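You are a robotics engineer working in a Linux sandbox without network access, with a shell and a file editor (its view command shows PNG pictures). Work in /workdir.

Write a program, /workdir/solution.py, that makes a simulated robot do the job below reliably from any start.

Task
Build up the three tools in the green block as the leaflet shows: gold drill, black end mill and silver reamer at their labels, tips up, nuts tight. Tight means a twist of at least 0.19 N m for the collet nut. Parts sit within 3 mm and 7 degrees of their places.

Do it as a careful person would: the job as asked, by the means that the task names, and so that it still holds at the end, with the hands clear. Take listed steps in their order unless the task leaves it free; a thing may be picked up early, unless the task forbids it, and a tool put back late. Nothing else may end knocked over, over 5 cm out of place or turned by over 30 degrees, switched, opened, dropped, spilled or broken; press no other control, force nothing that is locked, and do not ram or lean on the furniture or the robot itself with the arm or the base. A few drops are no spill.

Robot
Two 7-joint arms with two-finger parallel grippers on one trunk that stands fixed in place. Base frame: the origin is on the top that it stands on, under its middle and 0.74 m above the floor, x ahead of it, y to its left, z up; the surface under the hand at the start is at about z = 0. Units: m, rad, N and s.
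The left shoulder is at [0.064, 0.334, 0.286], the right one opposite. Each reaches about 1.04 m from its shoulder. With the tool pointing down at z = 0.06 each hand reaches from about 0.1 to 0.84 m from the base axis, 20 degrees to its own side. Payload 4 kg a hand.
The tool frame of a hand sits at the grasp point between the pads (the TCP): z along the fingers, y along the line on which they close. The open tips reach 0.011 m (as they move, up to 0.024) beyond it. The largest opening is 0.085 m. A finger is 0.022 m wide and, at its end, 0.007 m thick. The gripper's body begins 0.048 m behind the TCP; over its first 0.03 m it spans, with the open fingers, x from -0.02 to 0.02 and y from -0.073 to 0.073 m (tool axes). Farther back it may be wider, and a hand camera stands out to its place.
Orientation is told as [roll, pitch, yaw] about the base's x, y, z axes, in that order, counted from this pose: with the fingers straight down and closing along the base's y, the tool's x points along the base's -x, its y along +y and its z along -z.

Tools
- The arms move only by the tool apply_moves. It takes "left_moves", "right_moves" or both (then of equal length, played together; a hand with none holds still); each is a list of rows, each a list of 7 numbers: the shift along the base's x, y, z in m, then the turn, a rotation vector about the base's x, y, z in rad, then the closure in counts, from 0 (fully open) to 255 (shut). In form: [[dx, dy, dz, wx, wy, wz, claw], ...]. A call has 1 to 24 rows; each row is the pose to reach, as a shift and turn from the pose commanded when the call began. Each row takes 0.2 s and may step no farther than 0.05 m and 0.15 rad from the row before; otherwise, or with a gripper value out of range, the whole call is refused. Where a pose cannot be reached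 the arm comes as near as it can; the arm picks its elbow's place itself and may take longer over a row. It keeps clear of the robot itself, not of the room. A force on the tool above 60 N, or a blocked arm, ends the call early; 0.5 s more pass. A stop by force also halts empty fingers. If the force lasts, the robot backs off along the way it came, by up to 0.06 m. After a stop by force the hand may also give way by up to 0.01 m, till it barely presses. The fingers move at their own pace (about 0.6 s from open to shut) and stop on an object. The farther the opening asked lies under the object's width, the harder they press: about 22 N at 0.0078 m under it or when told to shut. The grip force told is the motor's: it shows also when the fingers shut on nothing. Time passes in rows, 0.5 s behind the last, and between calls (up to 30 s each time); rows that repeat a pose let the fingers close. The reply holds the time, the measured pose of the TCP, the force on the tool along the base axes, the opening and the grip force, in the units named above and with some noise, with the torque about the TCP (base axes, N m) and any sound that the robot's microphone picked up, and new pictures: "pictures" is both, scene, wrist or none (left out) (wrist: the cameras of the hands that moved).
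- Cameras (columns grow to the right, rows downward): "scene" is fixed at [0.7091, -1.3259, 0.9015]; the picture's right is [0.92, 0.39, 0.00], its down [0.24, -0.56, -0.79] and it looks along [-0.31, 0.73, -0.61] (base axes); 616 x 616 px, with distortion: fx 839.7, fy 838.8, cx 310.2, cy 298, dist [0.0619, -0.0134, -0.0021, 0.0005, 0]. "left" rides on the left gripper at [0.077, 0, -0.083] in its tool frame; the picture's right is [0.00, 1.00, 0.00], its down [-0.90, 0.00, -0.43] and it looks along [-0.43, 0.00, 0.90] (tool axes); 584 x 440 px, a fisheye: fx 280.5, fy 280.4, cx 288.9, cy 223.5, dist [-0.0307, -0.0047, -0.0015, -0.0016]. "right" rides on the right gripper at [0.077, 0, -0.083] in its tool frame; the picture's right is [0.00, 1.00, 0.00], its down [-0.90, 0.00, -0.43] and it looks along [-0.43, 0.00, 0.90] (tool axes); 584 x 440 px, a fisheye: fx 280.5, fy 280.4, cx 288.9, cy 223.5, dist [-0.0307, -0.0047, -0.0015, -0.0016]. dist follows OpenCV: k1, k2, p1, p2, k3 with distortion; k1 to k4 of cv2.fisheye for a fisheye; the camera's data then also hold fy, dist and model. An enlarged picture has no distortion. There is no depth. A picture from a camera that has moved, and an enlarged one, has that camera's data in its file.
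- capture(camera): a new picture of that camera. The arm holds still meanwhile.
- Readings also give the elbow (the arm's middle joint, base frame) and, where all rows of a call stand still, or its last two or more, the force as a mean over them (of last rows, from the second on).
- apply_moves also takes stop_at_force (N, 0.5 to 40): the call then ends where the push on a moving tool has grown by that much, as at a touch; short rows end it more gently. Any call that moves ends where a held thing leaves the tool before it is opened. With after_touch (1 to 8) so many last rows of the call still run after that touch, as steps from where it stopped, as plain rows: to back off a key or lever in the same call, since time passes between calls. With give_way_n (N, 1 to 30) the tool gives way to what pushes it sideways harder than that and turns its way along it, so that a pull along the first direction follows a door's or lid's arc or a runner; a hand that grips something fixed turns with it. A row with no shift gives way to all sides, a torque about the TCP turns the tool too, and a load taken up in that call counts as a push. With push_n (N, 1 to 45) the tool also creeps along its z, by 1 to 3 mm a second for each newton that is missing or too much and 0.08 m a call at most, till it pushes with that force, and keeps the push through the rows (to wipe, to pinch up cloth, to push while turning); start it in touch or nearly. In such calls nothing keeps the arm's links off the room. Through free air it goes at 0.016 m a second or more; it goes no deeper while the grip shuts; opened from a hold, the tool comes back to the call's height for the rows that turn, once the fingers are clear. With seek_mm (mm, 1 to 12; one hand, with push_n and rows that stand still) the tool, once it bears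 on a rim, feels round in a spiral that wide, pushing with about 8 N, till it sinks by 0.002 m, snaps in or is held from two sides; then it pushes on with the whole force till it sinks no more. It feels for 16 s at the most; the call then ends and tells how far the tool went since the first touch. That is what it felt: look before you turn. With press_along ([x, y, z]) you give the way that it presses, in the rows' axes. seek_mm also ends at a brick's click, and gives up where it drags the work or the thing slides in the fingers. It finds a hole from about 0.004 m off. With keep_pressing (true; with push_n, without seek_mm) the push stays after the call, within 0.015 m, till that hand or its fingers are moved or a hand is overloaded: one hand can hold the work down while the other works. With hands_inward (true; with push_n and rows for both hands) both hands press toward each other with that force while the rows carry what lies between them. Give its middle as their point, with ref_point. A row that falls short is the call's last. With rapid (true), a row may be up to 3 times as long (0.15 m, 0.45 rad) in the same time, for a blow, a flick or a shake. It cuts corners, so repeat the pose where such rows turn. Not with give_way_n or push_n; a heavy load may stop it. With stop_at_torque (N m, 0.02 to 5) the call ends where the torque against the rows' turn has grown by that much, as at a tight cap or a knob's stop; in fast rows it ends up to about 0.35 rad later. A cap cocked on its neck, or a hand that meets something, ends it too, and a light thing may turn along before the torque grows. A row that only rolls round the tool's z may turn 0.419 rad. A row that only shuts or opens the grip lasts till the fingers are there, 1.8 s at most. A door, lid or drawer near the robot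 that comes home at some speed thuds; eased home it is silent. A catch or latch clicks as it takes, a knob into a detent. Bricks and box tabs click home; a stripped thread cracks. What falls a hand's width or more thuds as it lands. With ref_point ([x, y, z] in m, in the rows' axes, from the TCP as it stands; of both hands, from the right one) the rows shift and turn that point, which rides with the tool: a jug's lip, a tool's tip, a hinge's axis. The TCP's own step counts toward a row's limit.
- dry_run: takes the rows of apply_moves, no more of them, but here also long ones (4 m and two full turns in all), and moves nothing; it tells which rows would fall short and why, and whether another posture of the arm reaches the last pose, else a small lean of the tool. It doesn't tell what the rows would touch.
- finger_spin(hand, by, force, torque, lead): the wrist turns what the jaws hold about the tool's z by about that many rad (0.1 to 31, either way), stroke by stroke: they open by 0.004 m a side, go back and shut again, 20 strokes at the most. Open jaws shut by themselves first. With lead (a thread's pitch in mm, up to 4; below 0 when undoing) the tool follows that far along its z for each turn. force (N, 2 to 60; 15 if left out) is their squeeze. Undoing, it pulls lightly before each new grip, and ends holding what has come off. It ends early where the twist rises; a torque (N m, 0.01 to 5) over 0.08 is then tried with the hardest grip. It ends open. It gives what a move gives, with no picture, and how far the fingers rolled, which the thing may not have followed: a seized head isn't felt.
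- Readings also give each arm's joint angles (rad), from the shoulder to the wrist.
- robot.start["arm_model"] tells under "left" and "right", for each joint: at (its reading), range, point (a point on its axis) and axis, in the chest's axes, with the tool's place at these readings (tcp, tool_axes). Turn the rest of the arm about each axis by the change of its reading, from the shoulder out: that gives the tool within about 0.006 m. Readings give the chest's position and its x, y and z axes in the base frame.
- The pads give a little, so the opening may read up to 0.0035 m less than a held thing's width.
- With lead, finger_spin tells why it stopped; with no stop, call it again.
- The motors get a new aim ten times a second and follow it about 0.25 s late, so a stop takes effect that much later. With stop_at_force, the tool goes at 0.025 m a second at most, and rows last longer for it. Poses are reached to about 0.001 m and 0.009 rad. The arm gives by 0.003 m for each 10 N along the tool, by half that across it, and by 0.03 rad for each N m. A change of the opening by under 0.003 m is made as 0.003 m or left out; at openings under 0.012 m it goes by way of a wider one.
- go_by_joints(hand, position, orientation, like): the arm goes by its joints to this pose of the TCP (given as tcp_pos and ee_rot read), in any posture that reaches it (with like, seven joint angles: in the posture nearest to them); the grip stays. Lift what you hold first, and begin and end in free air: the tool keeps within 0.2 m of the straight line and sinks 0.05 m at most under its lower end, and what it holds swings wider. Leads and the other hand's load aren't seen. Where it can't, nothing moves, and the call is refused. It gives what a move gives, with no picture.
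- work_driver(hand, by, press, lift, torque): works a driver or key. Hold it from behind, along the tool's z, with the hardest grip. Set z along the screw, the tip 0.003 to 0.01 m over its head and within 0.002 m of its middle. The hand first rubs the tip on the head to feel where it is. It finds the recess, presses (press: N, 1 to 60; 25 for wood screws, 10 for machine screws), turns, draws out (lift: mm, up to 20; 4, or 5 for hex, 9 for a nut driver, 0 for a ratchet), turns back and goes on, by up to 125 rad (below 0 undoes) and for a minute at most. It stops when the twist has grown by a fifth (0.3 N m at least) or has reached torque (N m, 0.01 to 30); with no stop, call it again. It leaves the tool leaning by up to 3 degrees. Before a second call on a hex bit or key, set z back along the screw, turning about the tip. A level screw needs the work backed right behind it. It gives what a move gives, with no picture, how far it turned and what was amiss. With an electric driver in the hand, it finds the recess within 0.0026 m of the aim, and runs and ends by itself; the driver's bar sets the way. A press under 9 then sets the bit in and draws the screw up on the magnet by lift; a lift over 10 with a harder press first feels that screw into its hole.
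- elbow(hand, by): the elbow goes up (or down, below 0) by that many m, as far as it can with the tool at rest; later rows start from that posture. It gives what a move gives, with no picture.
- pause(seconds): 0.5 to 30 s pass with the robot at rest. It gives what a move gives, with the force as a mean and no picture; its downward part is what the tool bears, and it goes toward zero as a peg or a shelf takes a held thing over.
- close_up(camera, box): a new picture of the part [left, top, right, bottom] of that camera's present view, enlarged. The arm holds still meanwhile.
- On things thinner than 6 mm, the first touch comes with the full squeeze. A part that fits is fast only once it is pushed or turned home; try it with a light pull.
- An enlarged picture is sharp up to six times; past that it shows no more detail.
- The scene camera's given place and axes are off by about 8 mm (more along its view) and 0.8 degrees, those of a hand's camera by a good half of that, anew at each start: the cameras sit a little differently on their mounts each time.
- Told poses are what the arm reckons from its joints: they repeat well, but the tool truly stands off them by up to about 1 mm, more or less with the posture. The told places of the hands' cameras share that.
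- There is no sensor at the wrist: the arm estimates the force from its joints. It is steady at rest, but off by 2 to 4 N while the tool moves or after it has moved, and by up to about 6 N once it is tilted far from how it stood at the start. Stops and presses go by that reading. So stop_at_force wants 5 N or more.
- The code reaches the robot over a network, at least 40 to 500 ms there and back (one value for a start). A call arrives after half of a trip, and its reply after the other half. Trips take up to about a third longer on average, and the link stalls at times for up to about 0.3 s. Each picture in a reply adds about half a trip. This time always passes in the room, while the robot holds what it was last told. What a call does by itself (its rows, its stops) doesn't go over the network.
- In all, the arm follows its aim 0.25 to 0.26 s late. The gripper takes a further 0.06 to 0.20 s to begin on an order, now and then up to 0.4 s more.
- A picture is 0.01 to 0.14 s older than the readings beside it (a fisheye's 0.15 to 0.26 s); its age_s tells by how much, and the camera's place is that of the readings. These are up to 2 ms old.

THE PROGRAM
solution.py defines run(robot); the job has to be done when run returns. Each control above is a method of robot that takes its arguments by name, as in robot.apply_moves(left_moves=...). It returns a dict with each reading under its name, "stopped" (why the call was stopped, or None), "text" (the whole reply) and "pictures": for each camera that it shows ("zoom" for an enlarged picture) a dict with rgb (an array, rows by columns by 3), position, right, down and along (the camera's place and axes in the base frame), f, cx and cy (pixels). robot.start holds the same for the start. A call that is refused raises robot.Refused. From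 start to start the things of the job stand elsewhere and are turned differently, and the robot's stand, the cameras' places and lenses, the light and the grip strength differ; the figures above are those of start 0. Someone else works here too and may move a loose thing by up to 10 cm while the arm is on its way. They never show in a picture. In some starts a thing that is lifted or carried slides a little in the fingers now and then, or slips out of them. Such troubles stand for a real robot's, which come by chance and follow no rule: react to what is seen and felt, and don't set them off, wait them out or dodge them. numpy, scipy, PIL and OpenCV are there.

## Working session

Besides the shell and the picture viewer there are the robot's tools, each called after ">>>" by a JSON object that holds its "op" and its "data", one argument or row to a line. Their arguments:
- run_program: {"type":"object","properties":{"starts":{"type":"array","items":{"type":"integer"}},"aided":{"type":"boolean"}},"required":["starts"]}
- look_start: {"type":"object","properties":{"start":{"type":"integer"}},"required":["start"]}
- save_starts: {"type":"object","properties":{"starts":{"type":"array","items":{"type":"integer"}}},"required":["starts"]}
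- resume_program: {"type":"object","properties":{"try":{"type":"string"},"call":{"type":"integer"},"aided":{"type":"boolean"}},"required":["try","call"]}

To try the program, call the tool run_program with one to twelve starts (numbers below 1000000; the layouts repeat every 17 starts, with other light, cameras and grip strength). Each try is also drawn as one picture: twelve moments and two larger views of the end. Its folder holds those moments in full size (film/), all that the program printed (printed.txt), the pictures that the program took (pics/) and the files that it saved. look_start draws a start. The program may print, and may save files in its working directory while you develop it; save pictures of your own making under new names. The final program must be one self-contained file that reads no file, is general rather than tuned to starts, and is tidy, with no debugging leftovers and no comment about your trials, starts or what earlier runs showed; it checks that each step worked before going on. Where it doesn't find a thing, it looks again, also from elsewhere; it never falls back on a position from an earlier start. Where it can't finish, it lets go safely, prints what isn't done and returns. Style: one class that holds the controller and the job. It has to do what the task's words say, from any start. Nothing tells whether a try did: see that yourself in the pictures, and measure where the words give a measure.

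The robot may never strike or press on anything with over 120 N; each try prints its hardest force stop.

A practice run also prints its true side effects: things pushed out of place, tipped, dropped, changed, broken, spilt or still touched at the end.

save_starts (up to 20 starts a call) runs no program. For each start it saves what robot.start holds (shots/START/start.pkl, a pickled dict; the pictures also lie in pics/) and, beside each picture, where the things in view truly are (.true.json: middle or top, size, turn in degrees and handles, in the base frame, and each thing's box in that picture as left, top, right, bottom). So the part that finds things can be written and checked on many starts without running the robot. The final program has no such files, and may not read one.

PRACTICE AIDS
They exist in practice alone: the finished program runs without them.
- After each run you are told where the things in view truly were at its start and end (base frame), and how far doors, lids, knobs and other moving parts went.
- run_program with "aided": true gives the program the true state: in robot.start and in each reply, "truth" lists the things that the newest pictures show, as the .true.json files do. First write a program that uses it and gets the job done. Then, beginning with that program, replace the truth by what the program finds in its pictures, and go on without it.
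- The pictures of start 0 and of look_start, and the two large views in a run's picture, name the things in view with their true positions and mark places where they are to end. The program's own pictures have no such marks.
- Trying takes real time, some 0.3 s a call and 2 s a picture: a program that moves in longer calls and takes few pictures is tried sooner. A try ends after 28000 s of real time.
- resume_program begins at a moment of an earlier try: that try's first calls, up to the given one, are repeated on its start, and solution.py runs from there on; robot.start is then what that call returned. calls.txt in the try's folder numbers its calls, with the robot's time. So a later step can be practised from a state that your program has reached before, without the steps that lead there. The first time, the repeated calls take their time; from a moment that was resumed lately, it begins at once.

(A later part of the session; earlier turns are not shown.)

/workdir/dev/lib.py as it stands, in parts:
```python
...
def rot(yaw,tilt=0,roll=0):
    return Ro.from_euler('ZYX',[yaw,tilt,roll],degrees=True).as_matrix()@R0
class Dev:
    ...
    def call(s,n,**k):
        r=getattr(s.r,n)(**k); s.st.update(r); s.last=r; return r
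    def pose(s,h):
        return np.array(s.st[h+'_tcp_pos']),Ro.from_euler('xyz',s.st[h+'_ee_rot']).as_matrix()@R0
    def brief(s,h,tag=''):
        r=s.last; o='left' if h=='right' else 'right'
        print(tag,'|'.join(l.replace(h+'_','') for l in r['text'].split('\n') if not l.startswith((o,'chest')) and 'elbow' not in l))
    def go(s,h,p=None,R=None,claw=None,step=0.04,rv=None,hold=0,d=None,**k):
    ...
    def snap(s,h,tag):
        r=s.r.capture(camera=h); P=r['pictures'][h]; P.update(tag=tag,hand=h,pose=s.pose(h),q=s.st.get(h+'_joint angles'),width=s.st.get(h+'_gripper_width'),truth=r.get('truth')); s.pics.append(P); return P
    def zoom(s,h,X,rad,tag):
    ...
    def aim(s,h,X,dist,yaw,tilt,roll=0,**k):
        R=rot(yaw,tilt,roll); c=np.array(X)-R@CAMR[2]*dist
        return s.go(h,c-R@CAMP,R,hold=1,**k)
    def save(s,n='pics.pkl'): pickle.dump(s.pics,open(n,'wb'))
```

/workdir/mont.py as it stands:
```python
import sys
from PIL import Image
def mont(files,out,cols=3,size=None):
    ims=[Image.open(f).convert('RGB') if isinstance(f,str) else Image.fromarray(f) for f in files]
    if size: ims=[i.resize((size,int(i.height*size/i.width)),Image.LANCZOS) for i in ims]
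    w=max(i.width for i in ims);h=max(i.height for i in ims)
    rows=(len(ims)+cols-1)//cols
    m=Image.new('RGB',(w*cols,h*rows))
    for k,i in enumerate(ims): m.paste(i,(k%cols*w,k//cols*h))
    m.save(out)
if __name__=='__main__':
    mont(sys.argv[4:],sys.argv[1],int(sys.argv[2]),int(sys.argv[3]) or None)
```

View /tmp/a.png

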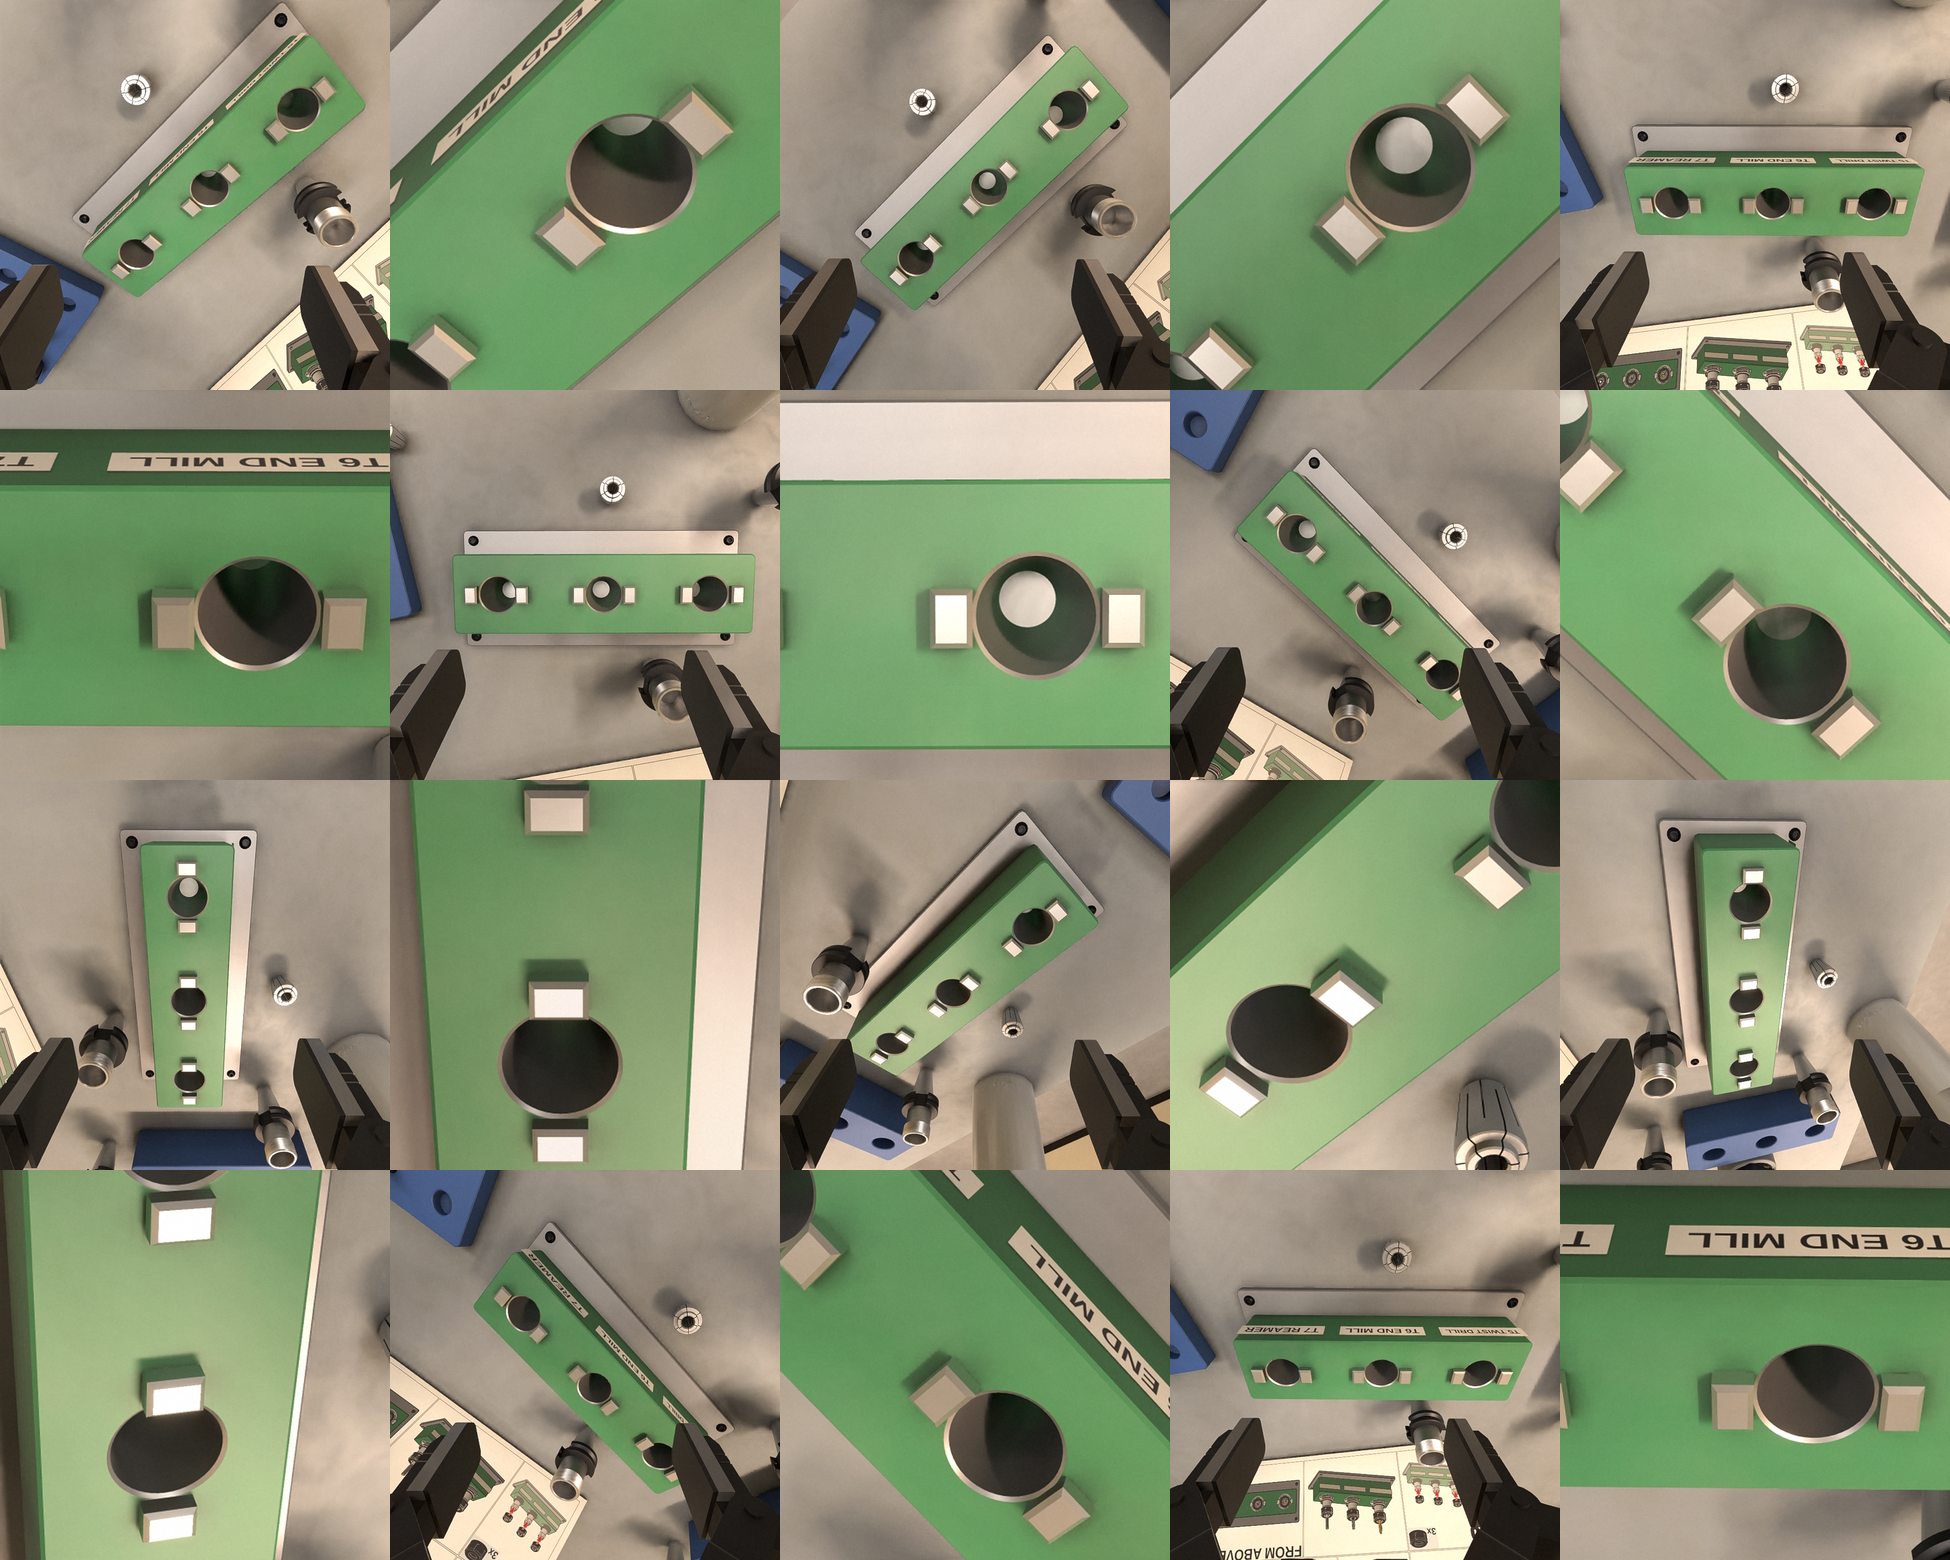

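View /tmp/b.png

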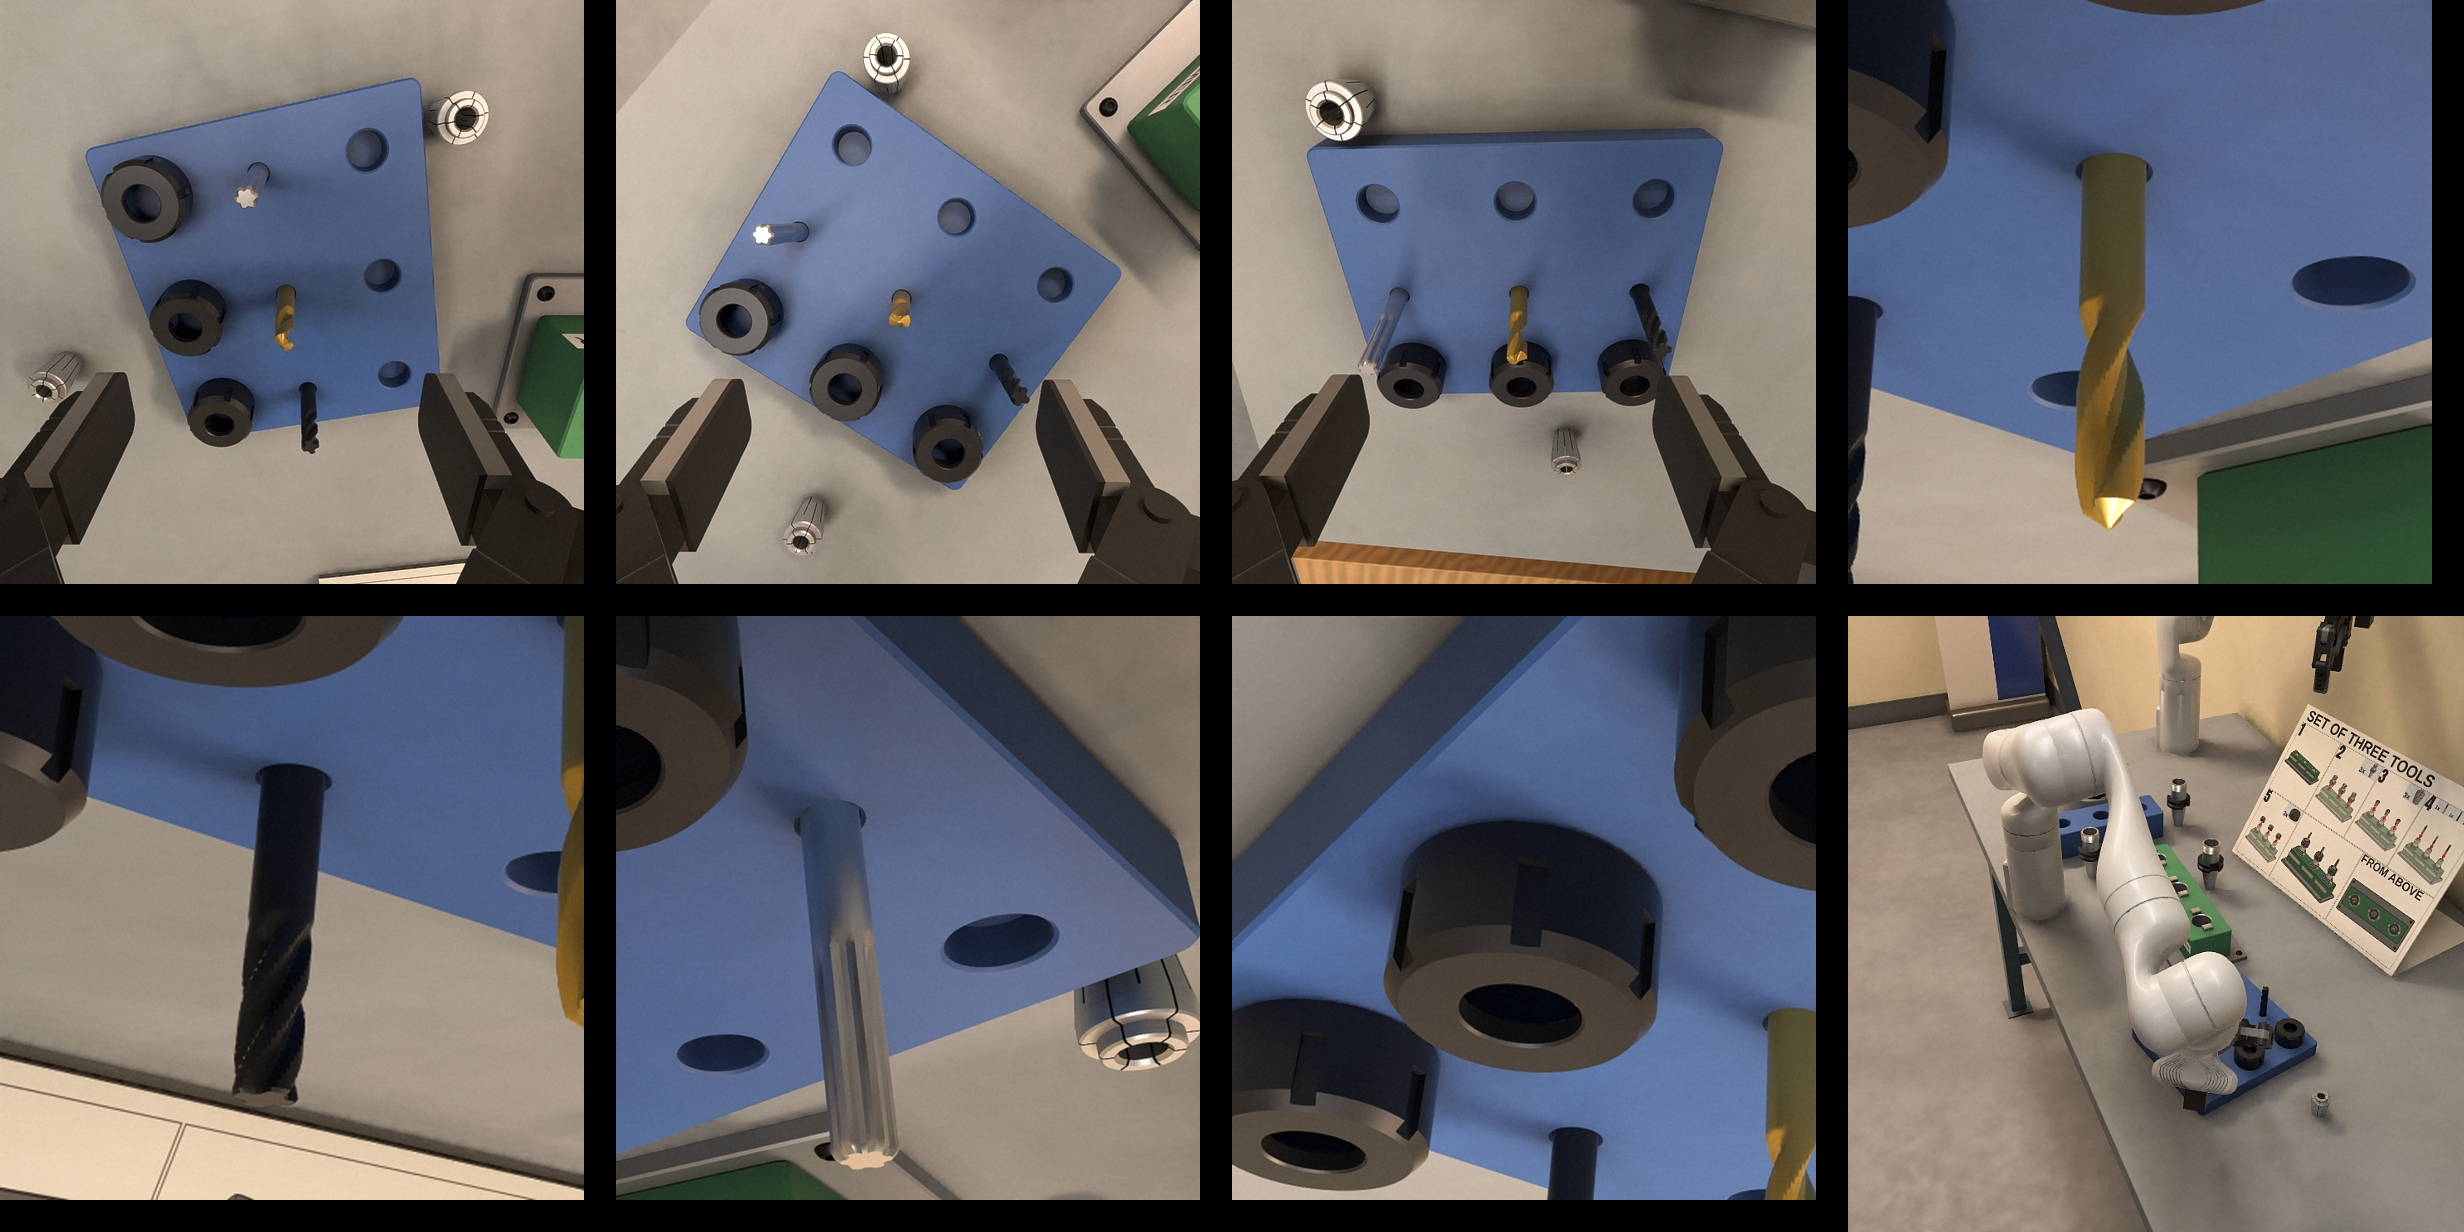

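```bash
cd /workdir; sed -i "s/P.update(tag=tag,hand=h,pose=s.pose(h),q=/P.update(tag=tag,hand=h,pose=s.pose(h) if h!='scene' else None,q=/" dev/lib.py
cat > solution.py <<'E'
import sys; sys.path.insert(0,'/workdir/dev')
from lib import *
def run(robot):
    d=Dev(robot); h='right'
    try:
        C=[0.626,-0.586,0.018]
        d.go(h,[0.55,-0.6,0.25],rot(90))
        for yaw,tilt,dist in [(90,20,.17),(45,0,.17),(135,0,.17),(90,-45,.17),(130,-50,.17)]:
            d.aim(h,C,dist,yaw,tilt); d.brief(h); d.zoom(h,C,0.028,'collet')
        d.go(h,d=[0,0,0.15])
        d.go(h,[0.33,-0.25,0.25],rot(45))
        K=[0.318,-0.168,0.06]
        for yaw,tilt,dist in [(45,20,.2),(90,0,.2),(135,0,.2),(135,-30,.22)]:
            d.aim(h,K,dist,yaw,tilt); d.brief(h); d.zoom(h,K,0.055,'chuck')
        d.go(h,[0.318,-0.168,0.2],rot(45))
        d.go(h,[0.318,-0.168,0.085],rot(45),hold=1); d.brief(h)
        d.zoom(h,[0.318,-0.168,0.07],0.06,'pre')
        d.go(h,claw=255,hold=2); d.brief(h,'grip')
        d.zoom(h,[0.318,-0.168,0.07],0.06,'held')
        d.go(h,d=[0,0,0.15]); d.call('pause',seconds=1); d.brief(h)
        p,R=d.pose(h); d.zoom(h,p+[0,0,-0.015],0.06,'held')
        d.go(h,[0.42,-0.4,0.25],rot(20),hold=1);  d.brief(h)
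        p,R=d.pose(h); d.zoom('scene',p+[0,0,-0.035],0.06,'side'); d.zoom('scene',p+[0,0,0.07],0.17,'grip')
        d.go(h,None,rot(110),hold=1);  d.brief(h)
        p,R=d.pose(h); d.zoom('scene',p+[0,0,-0.035],0.06,'side'); d.zoom('scene',p+[0,0,0.07],0.17,'grip')
        d.go(h,None,rot(110,0,0),hold=1)
        # left camera looks at the held chuck from the side
        d.go(h,[0.3,-0.25,0.42],rot(100),hold=1); d.brief(h)
        p,R=d.pose(h)
        X=p+[0,0,-0.035]
        d.go('left',d=[0,0,0.12]); 
        d.go('left',[0.36,0.05,0.5],rot(-90,0))
        d.aim('left',X,0.24,-95,-64); d.brief('left')
        d.zoom('left',X,0.06,'sideL'); d.zoom('left',p+[0,0,0.07],0.17,'gripL')
        for yaw in (145,190):
            d.go(h,None,rot(yaw),hold=1); d.brief(h)
            d.zoom('left',X,0.06,'sideL'); d.zoom('left',p+[0,0,0.07],0.17,'gripL')
        d.snap('scene','s')
    finally: d.save()
E
```

```text
(no output)
```

>>> {"op": "run_program", "data": {
  "starts": [0],
  "aided": true
}}

```text
start 0: the program ran to its end; ended at 70 s after 49 calls; force stops 0; side effects: collet chuck is still touched; picture: runs/006_start0/film.png
truly, at the start (base frame, m): collet chuck middle [0.187, 0.009, 0.049], turned -23.0 degrees; collet middle [0.22, -0.332, 0.018], turned 100.0 degrees; twist drill middle [0.469, -0.522, 0.044], turned -34.0 degrees; collet chuck middle [0.318, -0.168, 0.049], turned -52.0 degrees; collet middle [0.626, -0.586, 0.018], turned 29.0 degrees; end mill middle [0.508, -0.462, 0.041], turned -34.0 degrees; collet chuck middle [0.108, -0.218, 0.049], turned -8.0 degrees; collet middle [0.337, -0.529, 0.018], turned -154.0 degrees; reamer middle [0.429, -0.582, 0.046], turned -34.0 degrees; collet nut middle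 [0.477, -0.614, 0.035], turned -34.0 degrees; collet nut middle [0.517, -0.554, 0.035], turned -34.0 degrees; collet nut middle [0.557, -0.494, 0.035], turned -34.0 degrees; leaflet middle [0.547, -0.086, 0.133], turned -35.0 degrees; collet stand middle [0.469, -0.522, 0.012], turned -34.0 degrees
truly, at the end (base frame, m): collet chuck middle [0.187, 0.009, 0.049], turned -23.0 degrees; collet middle [0.22, -0.332, 0.018], turned 100.0 degrees; twist drill middle [0.469, -0.522, 0.044], turned -34.0 degrees; collet chuck middle [0.3, -0.25, 0.381], turned 93.0 degrees; collet middle [0.626, -0.586, 0.018], turned 29.0 degrees; end mill middle [0.508, -0.462, 0.041], turned -34.0 degrees; collet chuck middle [0.108, -0.218, 0.049], turned -8.0 degrees; collet middle [0.337, -0.529, 0.018], turned -154.0 degrees; reamer middle [0.429, -0.582, 0.046], turned -34.0 degrees; collet nut middle [0.477, -0.614, 0.035], turned -34.0 degrees; collet nut middle [0.517, -0.554, 0.035], turned -34.0 degrees; collet nut middle [0.557, -0.494, 0.035], turned -34.0 degrees; leaflet middle [0.547, -0.086, 0.133], turned -35.0 degrees
gripper_width: 0.0853|gripper_force: 0.0|joint angles: [0.75, 0.686, -0.009, 0.403, 0.002, 2.049, 2.388]|left hand out of reach, approached as far as the arm can: row 2 (row 2: joint 6 at its end (1 is at the shoulder); short by 0.006 m and 0.0 rad)|left joints allow a turn about the tool's z of: [0.698, -5.411]
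!! time: 62.0|tcp_pos: [0.3915, 0.019, 0.4823]|ee_rot: [0.002, -0.009, -1.049]|ft_force: [1.2, 1.1, -0.2]|torque: [-0.04, 0.17, -0.04]|gripper_width: 0.0853|gripper_force: 0.1|joint angles: [0.298, 0.576, -1.211, 0.773, 0.616, 2.047, 3.061]|left hand out of reach, approached as far as the arm can: row 9 (row 9: joint 6, 7 at its end (1 is at the shoulder); short by 0.012 m and 0.14 rad)|left joints allow a turn about the tool's z of: [0.0, -6.283]
!! time: 63.4|tcp_pos: [0.3711, -0.0151, 0.4674]|ee_rot: [-0.051, -0.25, -1.168]|ft_force: [1.9, 0.5, 0.4]|torque: [0.18, 0.19, -0.02]|gripper_width: 0.0853|gripper_force: 0.1|joint angles: [0.003, 0.539, -1.499, 1.094, 0.553, 1.688, 3.053]|left joints allow a turn about the tool's z of: [0.349, -6.283]|the left upper arm leant on something, up to 59 N|stops so far: 1|stopped in row 4 (left hand): the arm was blocked (upper arm on something outside); the commanded pose is now the measured one
 time: 63.4|tcp_pos: [0.3711, -0.0151, 0.4674]|ee_rot: [-0.051, -0.25, -1.168]|ft_force: [1.9, 0.5, 0.4]|torque: [0.18, 0.19, -0.02]|gripper_width: 0.0853|gripper_force: 0.1|joint angles: [0.003, 0.539, -1.499, 1.094, 0.553, 1.688, 3.053]|left joints allow a turn about the tool's z of: [0.349, -6.283]|the left upper arm leant on something, up to 59 N|stops so far: 1|stopped in row 4 (left hand): the arm was blocked (upper arm on something outside); the commanded pose is now the measured one
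 time: 66.1|tcp_pos: [0.2999, -0.2506, 0.4198]|ee_rot: [0.002, -0.002, 2.529]|ft_force: [0.5, -0.9, -4.2]|torque: [0.24, -0.08, 0.01]|gripper_width: 0.0312|gripper_force: 20.2|joint angles: [0.393, -0.145, 0.063, 1.628, 0.009, 1.66, -0.942]|right joints allow a turn about the tool's z of: [2.094, -4.189]|the left upper arm leant on something, up to 19 N|stops so far: 1
 time: 68.8|tcp_pos: [0.3002, -0.2501, 0.4193]|ee_rot: [0.0, 0.002, -2.963]|ft_force: [1.2, 0.2, -4.9]|torque: [-0.1, 0.14, 0.17]|gripper_width: 0.0312|gripper_force: 20.4|joint angles: [0.471, -0.15, 0.124, 1.634, 0.019, 1.653, -0.168]|right joints allow a turn about the tool's z of: [2.967, -3.316]|the left upper arm leant on something, up to 17 N|stops so far: 1
```

```bash
cd /workdir; d=$(ls -dt runs/* | head -1); echo $d; cut -c1-210 $d/printed.txt; python3 mont.py /tmp/a.png 6 300 $(ls $d/pics/*zoom.png)  $(ls $d/pics/*scene.png | tail -1)
```

```text
runs/006_start0
 time: 5.2|tcp_pos: [0.6265, -0.558, 0.0836]|ee_rot: [0.002, 0.348, 1.565]|ft_force: [0.0, -1.2, -0.3]|torque: [0.04, -0.07, 0.1]|gripper_width: 0.0853|gripper_force: 0.1|joint angles: [0.082, 0.929, 0.583, 1.3
 time: 7.7|tcp_pos: [0.6289, -0.584, 0.0889]|ee_rot: [0.002, 0.0, 0.785]|ft_force: [1.1, -0.3, 0.6]|torque: [-0.04, 0.07, 0.15]|gripper_width: 0.0853|gripper_force: 0.1|joint angles: [-0.178, 0.981, 0.565, 1.09
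 time: 11.3|tcp_pos: [0.6233, -0.5831, 0.088]|ee_rot: [-0.002, 0.0, 2.358]|ft_force: [0.4, -1.3, 1.0]|torque: [0.3, -0.02, 0.1]|gripper_width: 0.0853|gripper_force: 0.0|joint angles: [-0.333, 0.929, 0.202, 1.11
!! time: 13.9|tcp_pos: [0.6246, -0.6162, 0.0762]|ee_rot: [-0.089, -0.522, 1.878]|ft_force: [-0.2, -1.6, 1.3]|torque: [0.14, -0.08, 0.31]|gripper_width: 0.0853|gripper_force: 0.1|joint angles: [-0.646, 1.466, 0.
 time: 13.9|tcp_pos: [0.6246, -0.6162, 0.0762]|ee_rot: [-0.089, -0.522, 1.878]|ft_force: [-0.2, -1.6, 1.3]|torque: [0.14, -0.08, 0.31]|gripper_width: 0.0853|gripper_force: 0.1|joint angles: [-0.646, 1.466, 0.09
!! time: 15.1|tcp_pos: [0.6246, -0.6161, 0.0762]|ee_rot: [-0.087, -0.522, 1.878]|ft_force: [-0.1, -1.5, 1.0]|torque: [0.12, -0.08, 0.33]|gripper_width: 0.0853|gripper_force: 0.1|joint angles: [-0.646, 1.466, 0.
 time: 15.1|tcp_pos: [0.6246, -0.6161, 0.0762]|ee_rot: [-0.087, -0.522, 1.878]|ft_force: [-0.1, -1.5, 1.0]|torque: [0.12, -0.08, 0.33]|gripper_width: 0.0853|gripper_force: 0.1|joint angles: [-0.646, 1.466, 0.09
!! time: 22.7|tcp_pos: [0.6237, -0.6153, 0.1249]|ee_rot: [-0.1, -0.513, 1.878]|ft_force: [-2.7, -2.5, -0.2]|torque: [0.45, -0.47, -0.11]|gripper_width: 0.0853|gripper_force: 0.0|joint angles: [-0.651, 1.421, -0
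!! time: 28.8|tcp_pos: [0.3354, -0.1714, 0.1742]|ee_rot: [0.0, 0.272, 0.778]|ft_force: [0.2, -1.6, 1.1]|torque: [0.29, -0.09, 0.05]|gripper_width: 0.0853|gripper_force: 0.1|joint angles: [0.403, 0.401, -0.227, 
 time: 28.8|tcp_pos: [0.3354, -0.1714, 0.1742]|ee_rot: [0.0, 0.272, 0.778]|ft_force: [0.2, -1.6, 1.1]|torque: [0.29, -0.09, 0.05]|gripper_width: 0.0853|gripper_force: 0.1|joint angles: [0.403, 0.401, -0.227, 1.
 time: 31.2|tcp_pos: [0.3175, -0.1777, 0.1589]|ee_rot: [0.002, 0.003, 1.572]|ft_force: [2.4, -0.1, 0.6]|torque: [0.01, 0.31, 0.19]|gripper_width: 0.0853|gripper_force: 0.0|joint angles: [0.19, 0.23, -0.401, 2.1
 time: 33.5|tcp_pos: [0.3242, -0.1749, 0.1571]|ee_rot: [-0.003, -0.003, 2.356]|ft_force: [0.4, -1.9, 0.3]|torque: [0.16, 0.02, 0.19]|gripper_width: 0.0853|gripper_force: 0.0|joint angles: [0.068, 0.267, -0.546,
 time: 35.5|tcp_pos: [0.37, -0.2198, 0.1516]|ee_rot: [-0.002, -0.52, 2.361]|ft_force: [-2.3, 0.2, 0.9]|torque: [-0.05, -0.53, 0.18]|gripper_width: 0.0853|gripper_force: 0.0|joint angles: [-0.457, 0.625, -0.675,
 time: 40.6|tcp_pos: [0.3174, -0.1681, 0.0847]|ee_rot: [-0.002, 0.007, 0.789]|ft_force: [0.3, -0.7, 1.3]|torque: [0.13, -0.01, 0.19]|gripper_width: 0.0853|gripper_force: 0.0|joint angles: [0.628, 0.396, 0.087, 
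grip time: 43.3|tcp_pos: [0.3186, -0.1677, 0.0874]|ee_rot: [-0.003, 0.002, 0.789]|ft_force: [1.5, -0.9, 3.1]|mean force: [0.98, -0.76, 2.67]|torque: [0.08, 0.06, 0.1]|gripper_width: 0.0312|gripper_force: 20.7|j
 time: 47.0|tcp_pos: [0.3176, -0.1679, 0.235]|ee_rot: [-0.003, 0.003, 0.789]|ft_force: [-0.9, -1.0, -6.0]|mean force: [-0.83, -0.93, -5.97]|torque: [0.16, -0.15, 0.12]|gripper_width: 0.0312|gripper_force: 20.5|
 time: 49.9|tcp_pos: [0.42, -0.4009, 0.2499]|ee_rot: [0.003, 0.005, 0.347]|ft_force: [0.1, 0.5, -4.0]|torque: [-0.13, -0.05, 0.24]|gripper_width: 0.0312|gripper_force: 20.2|joint angles: [0.234, 0.216, 0.527, 1
 time: 53.8|tcp_pos: [0.4201, -0.4004, 0.2504]|ee_rot: [0.0, -0.002, 1.92]|ft_force: [0.9, -0.9, -2.7]|torque: [0.23, 0.04, 0.18]|gripper_width: 0.0312|gripper_force: 20.6|joint angles: [0.042, 0.202, 0.29, 1.8
 time: 57.8|tcp_pos: [0.2998, -0.25, 0.4199]|ee_rot: [-0.002, 0.0, 1.751]|ft_force: [1.5, -2.8, -5.1]|torque: [0.42, 0.05, 0.21]|gripper_width: 0.0312|gripper_force: 20.1|joint angles: [0.318, -0.145, 0.0, 1.62
!! time: 58.9|tcp_pos: [0.4574, -0.0449, 0.4477]|ee_rot: [-0.005, 0.0, 0.0]|ft_force: [0.3, -0.1, 0.1]|torque: [0.17, 0.08, 0.03]|gripper_width: 0.0853|gripper_force: 0.0|joint angles: [0.75, 0.686, -0.009, 0.4
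!! time: 62.0|tcp_pos: [0.3915, 0.019, 0.4823]|ee_rot: [0.002, -0.009, -1.049]|ft_force: [1.2, 1.1, -0.2]|torque: [-0.04, 0.17, -0.04]|gripper_width: 0.0853|gripper_force: 0.1|joint angles: [0.298, 0.576, -1.21
!! time: 63.4|tcp_pos: [0.3711, -0.0151, 0.4674]|ee_rot: [-0.051, -0.25, -1.168]|ft_force: [1.9, 0.5, 0.4]|torque: [0.18, 0.19, -0.02]|gripper_width: 0.0853|gripper_force: 0.1|joint angles: [0.003, 0.539, -1.49
 time: 63.4|tcp_pos: [0.3711, -0.0151, 0.4674]|ee_rot: [-0.051, -0.25, -1.168]|ft_force: [1.9, 0.5, 0.4]|torque: [0.18, 0.19, -0.02]|gripper_width: 0.0853|gripper_force: 0.1|joint angles: [0.003, 0.539, -1.499,
 time: 66.1|tcp_pos: [0.2999, -0.2506, 0.4198]|ee_rot: [0.002, -0.002, 2.529]|ft_force: [0.5, -0.9, -4.2]|torque: [0.24, -0.08, 0.01]|gripper_width: 0.0312|gripper_force: 20.2|joint angles: [0.393, -0.145, 0.06
 time: 68.8|tcp_pos: [0.3002, -0.2501, 0.4193]|ee_rot: [0.0, 0.002, -2.963]|ft_force: [1.2, 0.2, -4.9]|torque: [-0.1, 0.14, 0.17]|gripper_width: 0.0312|gripper_force: 20.4|joint angles: [0.471, -0.15, 0.124, 1.
```

View /tmp/a.png

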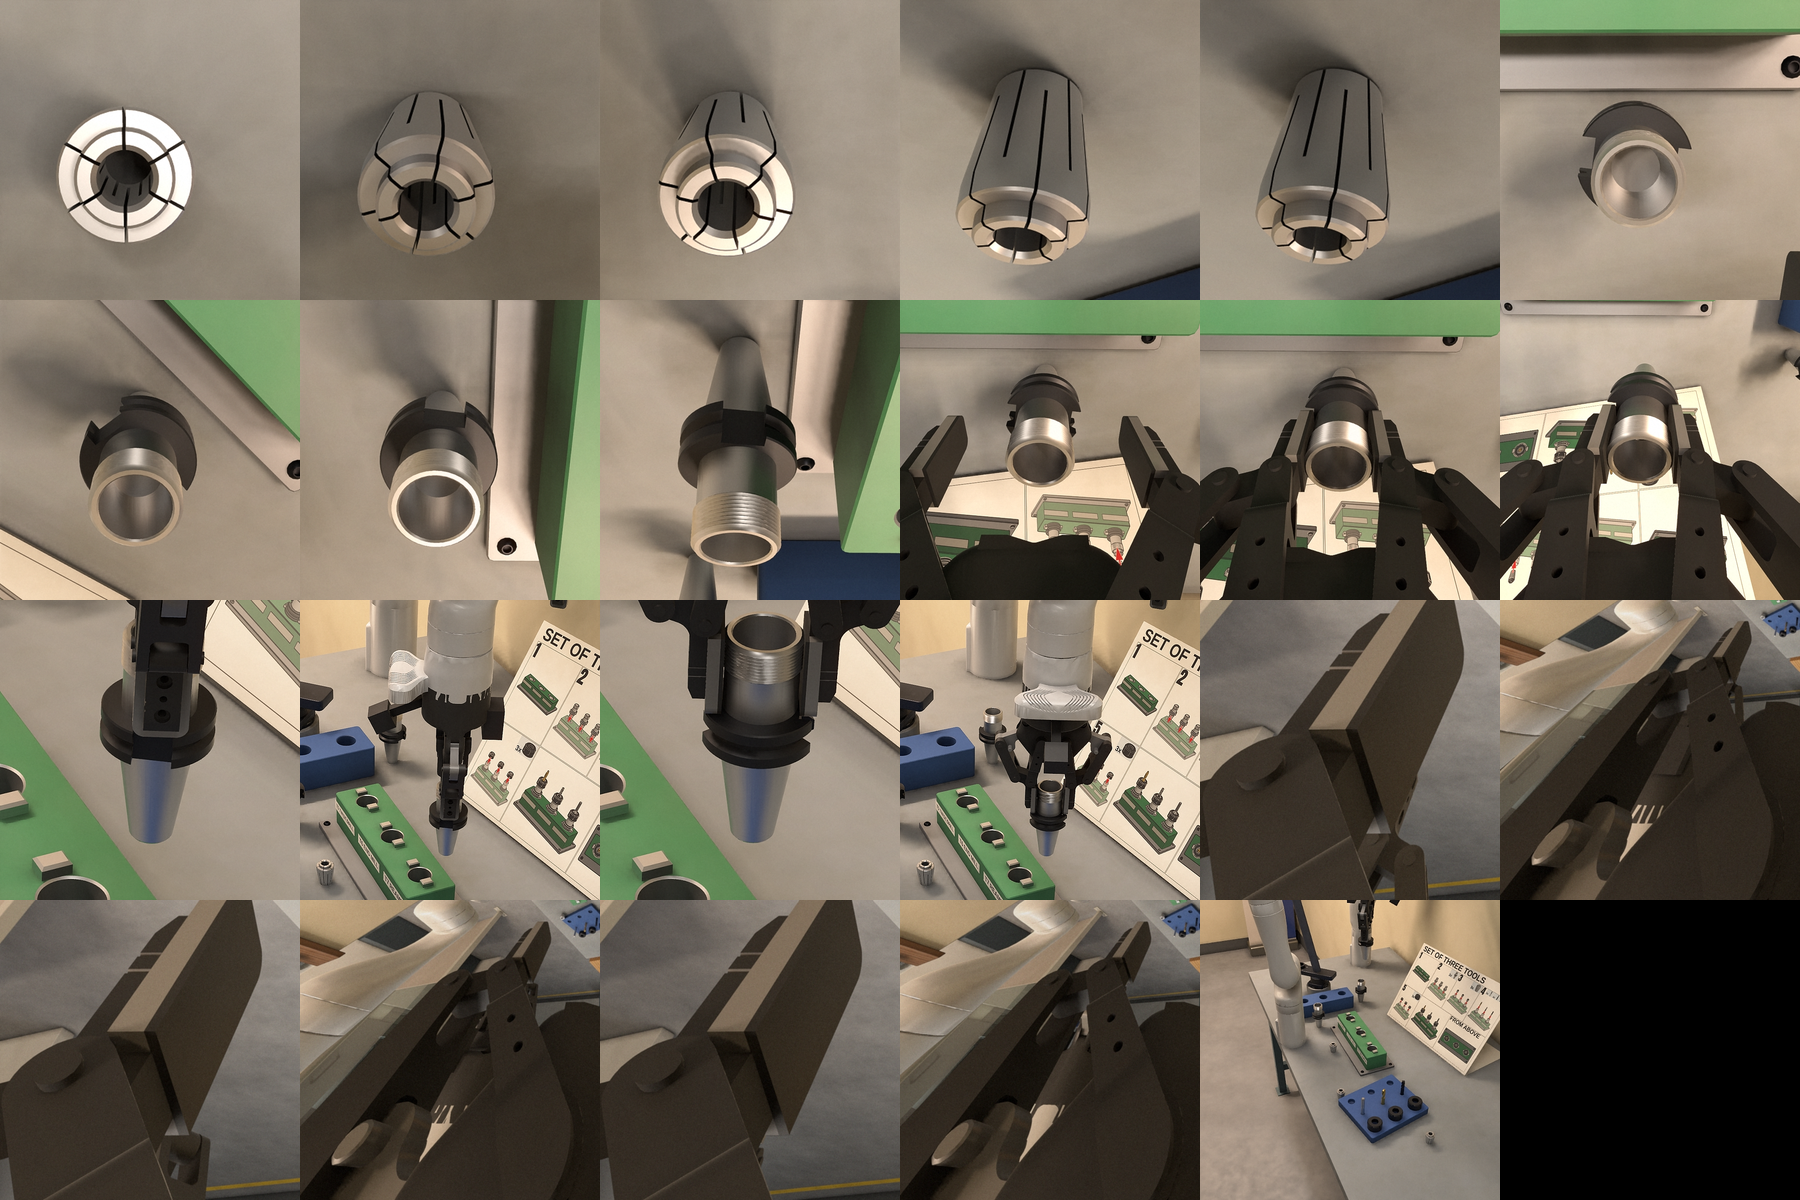

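```bash
cd /workdir; cat > dev/meas.py <<'E'
import numpy as np, pickle, cv2
from scipy.spatial.transform import Rotation as Ro
from scipy.optimize import least_squares
from scipy.ndimage import map_coordinates
def cam(P,D=None):
    M=np.array([P['right'],P['down'],P['along']]); U,_,V=np.linalg.svd(M); M=U@V; c=np.array(P['position'])
    if D is not None:
        c=c+M.T@D[:3]; M=Ro.from_rotvec(D[3:6]).as_matrix()@M
    return c,M
def proj(P,X,D=None):
    c,M=cam(P,D); x=(np.asarray(X)-c)@M.T
    f=P['f']*(1+D[6] if D is not None and len(D)>6 else 1)
    return x[...,:2]/x[...,2:]*f+[P['cx'],P['cy']]
def back(P,u,z,D=None):
    c,M=cam(P,D); u=np.asarray(u,float); r=np.concatenate([(u-[P['cx'],P['cy']])/P['f'],np.ones(u.shape[:-1]+(1,))],-1)@M
    return c+r*((z-c[2])/r[...,2:])
def warp(P,o,ex,ey,w,h,res,D=None):
    i,j=np.meshgrid(np.arange(w),np.arange(h)); X=np.array(o)+((i-w/2)*res)[...,None]*np.array(ex)+((j-h/2)*res)[...,None]*np.array(ey)
    u=proj(P,X,D).astype(np.float32); return cv2.remap(P['rgb'],u[...,0],u[...,1],cv2.INTER_CUBIC)
def green(rgb):
    a=rgb.astype(np.float32); return (a[...,1]-np.maximum(a[...,0],a[...,2]))/(a[...,1]+10)
def search(img,u,n,L,sign=0):
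    t=np.arange(-L,L+.01,.5); tg=np.stack([-n[:,1],n[:,0]],1)
    s=0
    for k in(-1,0,1):
        q=u[:,None]+t[None,:,None]*n[:,None]+k*tg[:,None]
        s=s+cv2.remap(img,q[...,0].astype(np.float32),q[...,1].astype(np.float32),cv2.INTER_LINEAR,borderMode=cv2.BORDER_REPLICATE)
    g=s[:,2:]-s[:,:-2]; g=np.linalg.norm(g,axis=-1) if g.ndim==3 else (np.abs(g) if sign==0 else g*sign)
    k=np.clip(g.argmax(1),1,g.shape[1]-2); r=np.arange(len(k)); a,b,c=g[r,k-1],g[r,k],g[r,k+1]
    return t[1:-1][k]+.5*np.clip(.5*(a-c)/np.minimum(a-2*b+c,-1e-9),-1,1),b/3
E
cat > dev/m1.py <<'E'
from meas import *
import sys; sys.path.insert(0,'/workdir')
from mont import mont
Ps=pickle.load(open('/workdir/runs/005_start0/pics.pkl','rb'))
B=[p for p in Ps if p['tag'] in('block','sock')]
# rough socket centres from 3 views
from scipy import ndimage as ni
def holes(P):
    g=green(P['rgb'])>0.12; lab,n=ni.label(g); m=lab==np.argmax(np.bincount(lab[lab>0])); h=ni.binary_fill_holes(m)&~m
    h=ni.binary_opening(h,iterations=3); lab,n=ni.label(h); return [(np.array(ni.center_of_mass(lab==k+1))[::-1],(lab==k+1).sum()) for k in range(n)]
for z in(0.06,0.07):
  for i in(2,6,12):
    print(z,i,[(back(B[i],u,z)[:2].round(4),a) for u,a in holes(B[i]) if a>1500])
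E
cd dev; python3 m1.py
```

```text
0.06 2 [(array([ 0.2346, -0.2056]), np.int64(4239)), (array([ 0.3021, -0.2733]), np.int64(3694)), (array([ 0.3698, -0.3411]), np.int64(3283))]
0.06 6 [(array([ 0.2361, -0.2003]), np.int64(3816)), (array([ 0.371 , -0.3362]), np.int64(3673)), (array([ 0.3038, -0.2685]), np.int64(3718))]
0.06 12 [(array([ 0.3574, -0.3318]), np.int64(4163))]
0.07 2 [(array([ 0.2355, -0.2085]), np.int64(4239)), (array([ 0.3006, -0.2738]), np.int64(3694)), (array([ 0.3658, -0.3391]), np.int64(3283))]
0.07 6 [(array([ 0.2381, -0.2041]), np.int64(3816)), (array([ 0.3681, -0.3351]), np.int64(3673)), (array([ 0.3034, -0.2697]), np.int64(3718))]
0.07 12 [(array([ 0.3624, -0.3297]), np.int64(4163))]
```

```bash
cd /workdir; cat > dev/m1.py <<'E'
from meas import *
import sys; sys.path.insert(0,'/workdir')
from mont import mont
np.set_printoptions(precision=4,suppress=True,linewidth=150)
Ps=pickle.load(open('/workdir/runs/005_start0/pics.pkl','rb'))
B=[p for p in Ps if p['tag'] in('block','sock')]
G=[cv2.GaussianBlur(np.clip(green(P['rgb']),0,.25),(0,0),.8) for P in B]
a=np.radians(np.r_[np.arange(40,141,5),np.arange(220,321,5)])
def model(x):
    bx,by,yaw,H,pitch,r=x[:6]; R=Ro.from_rotvec([0,0,yaw]).as_matrix()
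    X=np.concatenate([np.c_[k*pitch+r*np.cos(a),r*np.sin(a),H+0*a] for k in(-1,0,1)]); N=np.tile(np.c_[np.cos(a),np.sin(a),0*a],(3,1))
    return X@R.T+[bx,by,0],N@R.T
x=np.r_[0.3005,-0.271,-np.pi/4,0.066,0.094,0.017,np.zeros(7)]
for L in(0.008,0.006,0.004,0.002,0.001,0.001):
    obs=[]
    for P,g in zip(B,G):
        X,N=model(x); u=proj(P,X,x[6:]); T=proj(P,X+1e-4*np.cross([0,0,1],N),x[6:])-u; n=np.c_[T[:,1],-T[:,0]]; n/=np.linalg.norm(n,axis=1,keepdims=True)
        n*=np.sign(((proj(P,X+1e-4*N,x[6:])-u)*n).sum(1))[:,None]
        o,s=search(g,u,n,int(L*P['f']/.27)+1,1); ok=(s>0.04)&(u.min(1)>5)&(u.max(1)<578)
        obs.append((P,ok,u+o[:,None]*n,n))
    def res(x): 
        X,_=model(x); return np.concatenate([(((proj(P,X,x[6:])-q)*n).sum(1)*.27/P['f']*1000)[ok] for P,ok,q,n in obs]+[[x[12]*1e4]])
    r=least_squares(res,x,loss='cauchy',f_scale=L*200,x_scale=0.001); x=r.x; print(x,np.median(abs(r.fun)))
X,_=model(x)
for P,ok,q,n in obs:
    e=(((proj(P,X,x[6:])-q)*n).sum(1)*.27/P['f']*1000)[ok]; s=np.linalg.lstsq(n[ok],e,rcond=None)[0]; print(P['tag'],ok.sum(),s.round(2),np.median(abs(e-n[ok]@s)).round(3))
np.save('x0.npy',x)
R=Ro.from_rotvec([0,0,x[2]]).as_matrix(); o=np.array([x[0],x[1],0])
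def grid(im,res,step=0.01):
    im=im.copy(); h,w=im.shape[:2]
    for k in np.arange(-30,31):
        for v,axis in((w/2+k*step/res,0),(h/2+k*step/res,1)):
            v=int(round(v))
            if axis==0 and 0<=v<w: im[::6,v]=(255,0,0) if k%5 else (255,255,0)
            if axis==1 and 0<=v<h: im[v,::6]=(255,0,0) if k%5 else (255,255,0)
    return im
ims=[grid(warp(B[6],o+[0,0,x[3]],R[:,0],-R[:,1],1600,440,0.0002,x[6:]),0.0002),grid(warp(B[6],o+[0,0,.008],R[:,0],-R[:,1],1600,600,0.0002,x[6:]),.0002)]
ims.append(grid(warp(B[18],o-R[:,1]*.035+[0,0,0.04],R[:,0],[0,0,-1],1600,400,0.0002,x[6:]),.0002))
cv2.imwrite('/tmp/a.png',np.vstack(ims)[...,::-1])
E
cd dev; python3 m1.py
```

```text
[ 0.2973 -0.269  -0.7932  0.0632  0.0937  0.0166  0.0059 -0.0009 -0.0005 -0.0132  0.0039 -0.0038 -0.    ] 0.23203873997034624
[ 0.2971 -0.2687 -0.7908  0.063   0.0946  0.0171  0.0058 -0.0013 -0.0032 -0.0116  0.003  -0.0014 -0.    ] 0.1073881834233202
[ 0.2971 -0.2687 -0.7915  0.063   0.0947  0.0172  0.0059 -0.0012 -0.0035 -0.012   0.0033 -0.0021 -0.    ] 0.10047451701038881
[ 0.2971 -0.2686 -0.7915  0.063   0.0948  0.0172  0.0059 -0.001  -0.0039 -0.0126  0.0035 -0.0021 -0.    ] 0.10048837910163266
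[ 0.2971 -0.2686 -0.7918  0.063   0.0948  0.0172  0.0061 -0.0009 -0.0041 -0.0129  0.004  -0.0023 -0.    ] 0.09595732171390854
[ 0.2971 -0.2686 -0.7916  0.063   0.0948  0.0172  0.0061 -0.0009 -0.004  -0.0129  0.0039 -0.0021 -0.    ] 0.09642155457140801
block 125 [0.08 0.13] 0.073
sock 42 [0.11 0.  ] 0.076
block 126 [-0.06 -0.04] 0.056
sock 42 [-0.16 -0.05] 0.085
block 117 [0.24 0.04] 0.091
sock 42 [-0.06 -0.12] 0.086
block 126 [-0.09  0.03] 0.047
sock 42 [-0.1  -0.06] 0.053
block 116 [0.05 0.05] 0.056
sock 46 [-0.16 -0.23] 0.058
block 120 [ 0.07 -0.15] 0.12
sock 42 [-0.08 -0.37] 0.014
block 52 [-0.02  0.18] 0.065
sock 20 [-0.15  0.05] 0.025
block 59 [-0.11  0.02] 0.087
sock 2 [-0.09  0.15] 0.0
block 103 [0.09 0.12] 0.095
sock 46 [ 0.01 -0.03] 0.069
block 126 [ 0.06 -0.26] 0.303
sock 42 [-0.16 -0.08] 0.072
```

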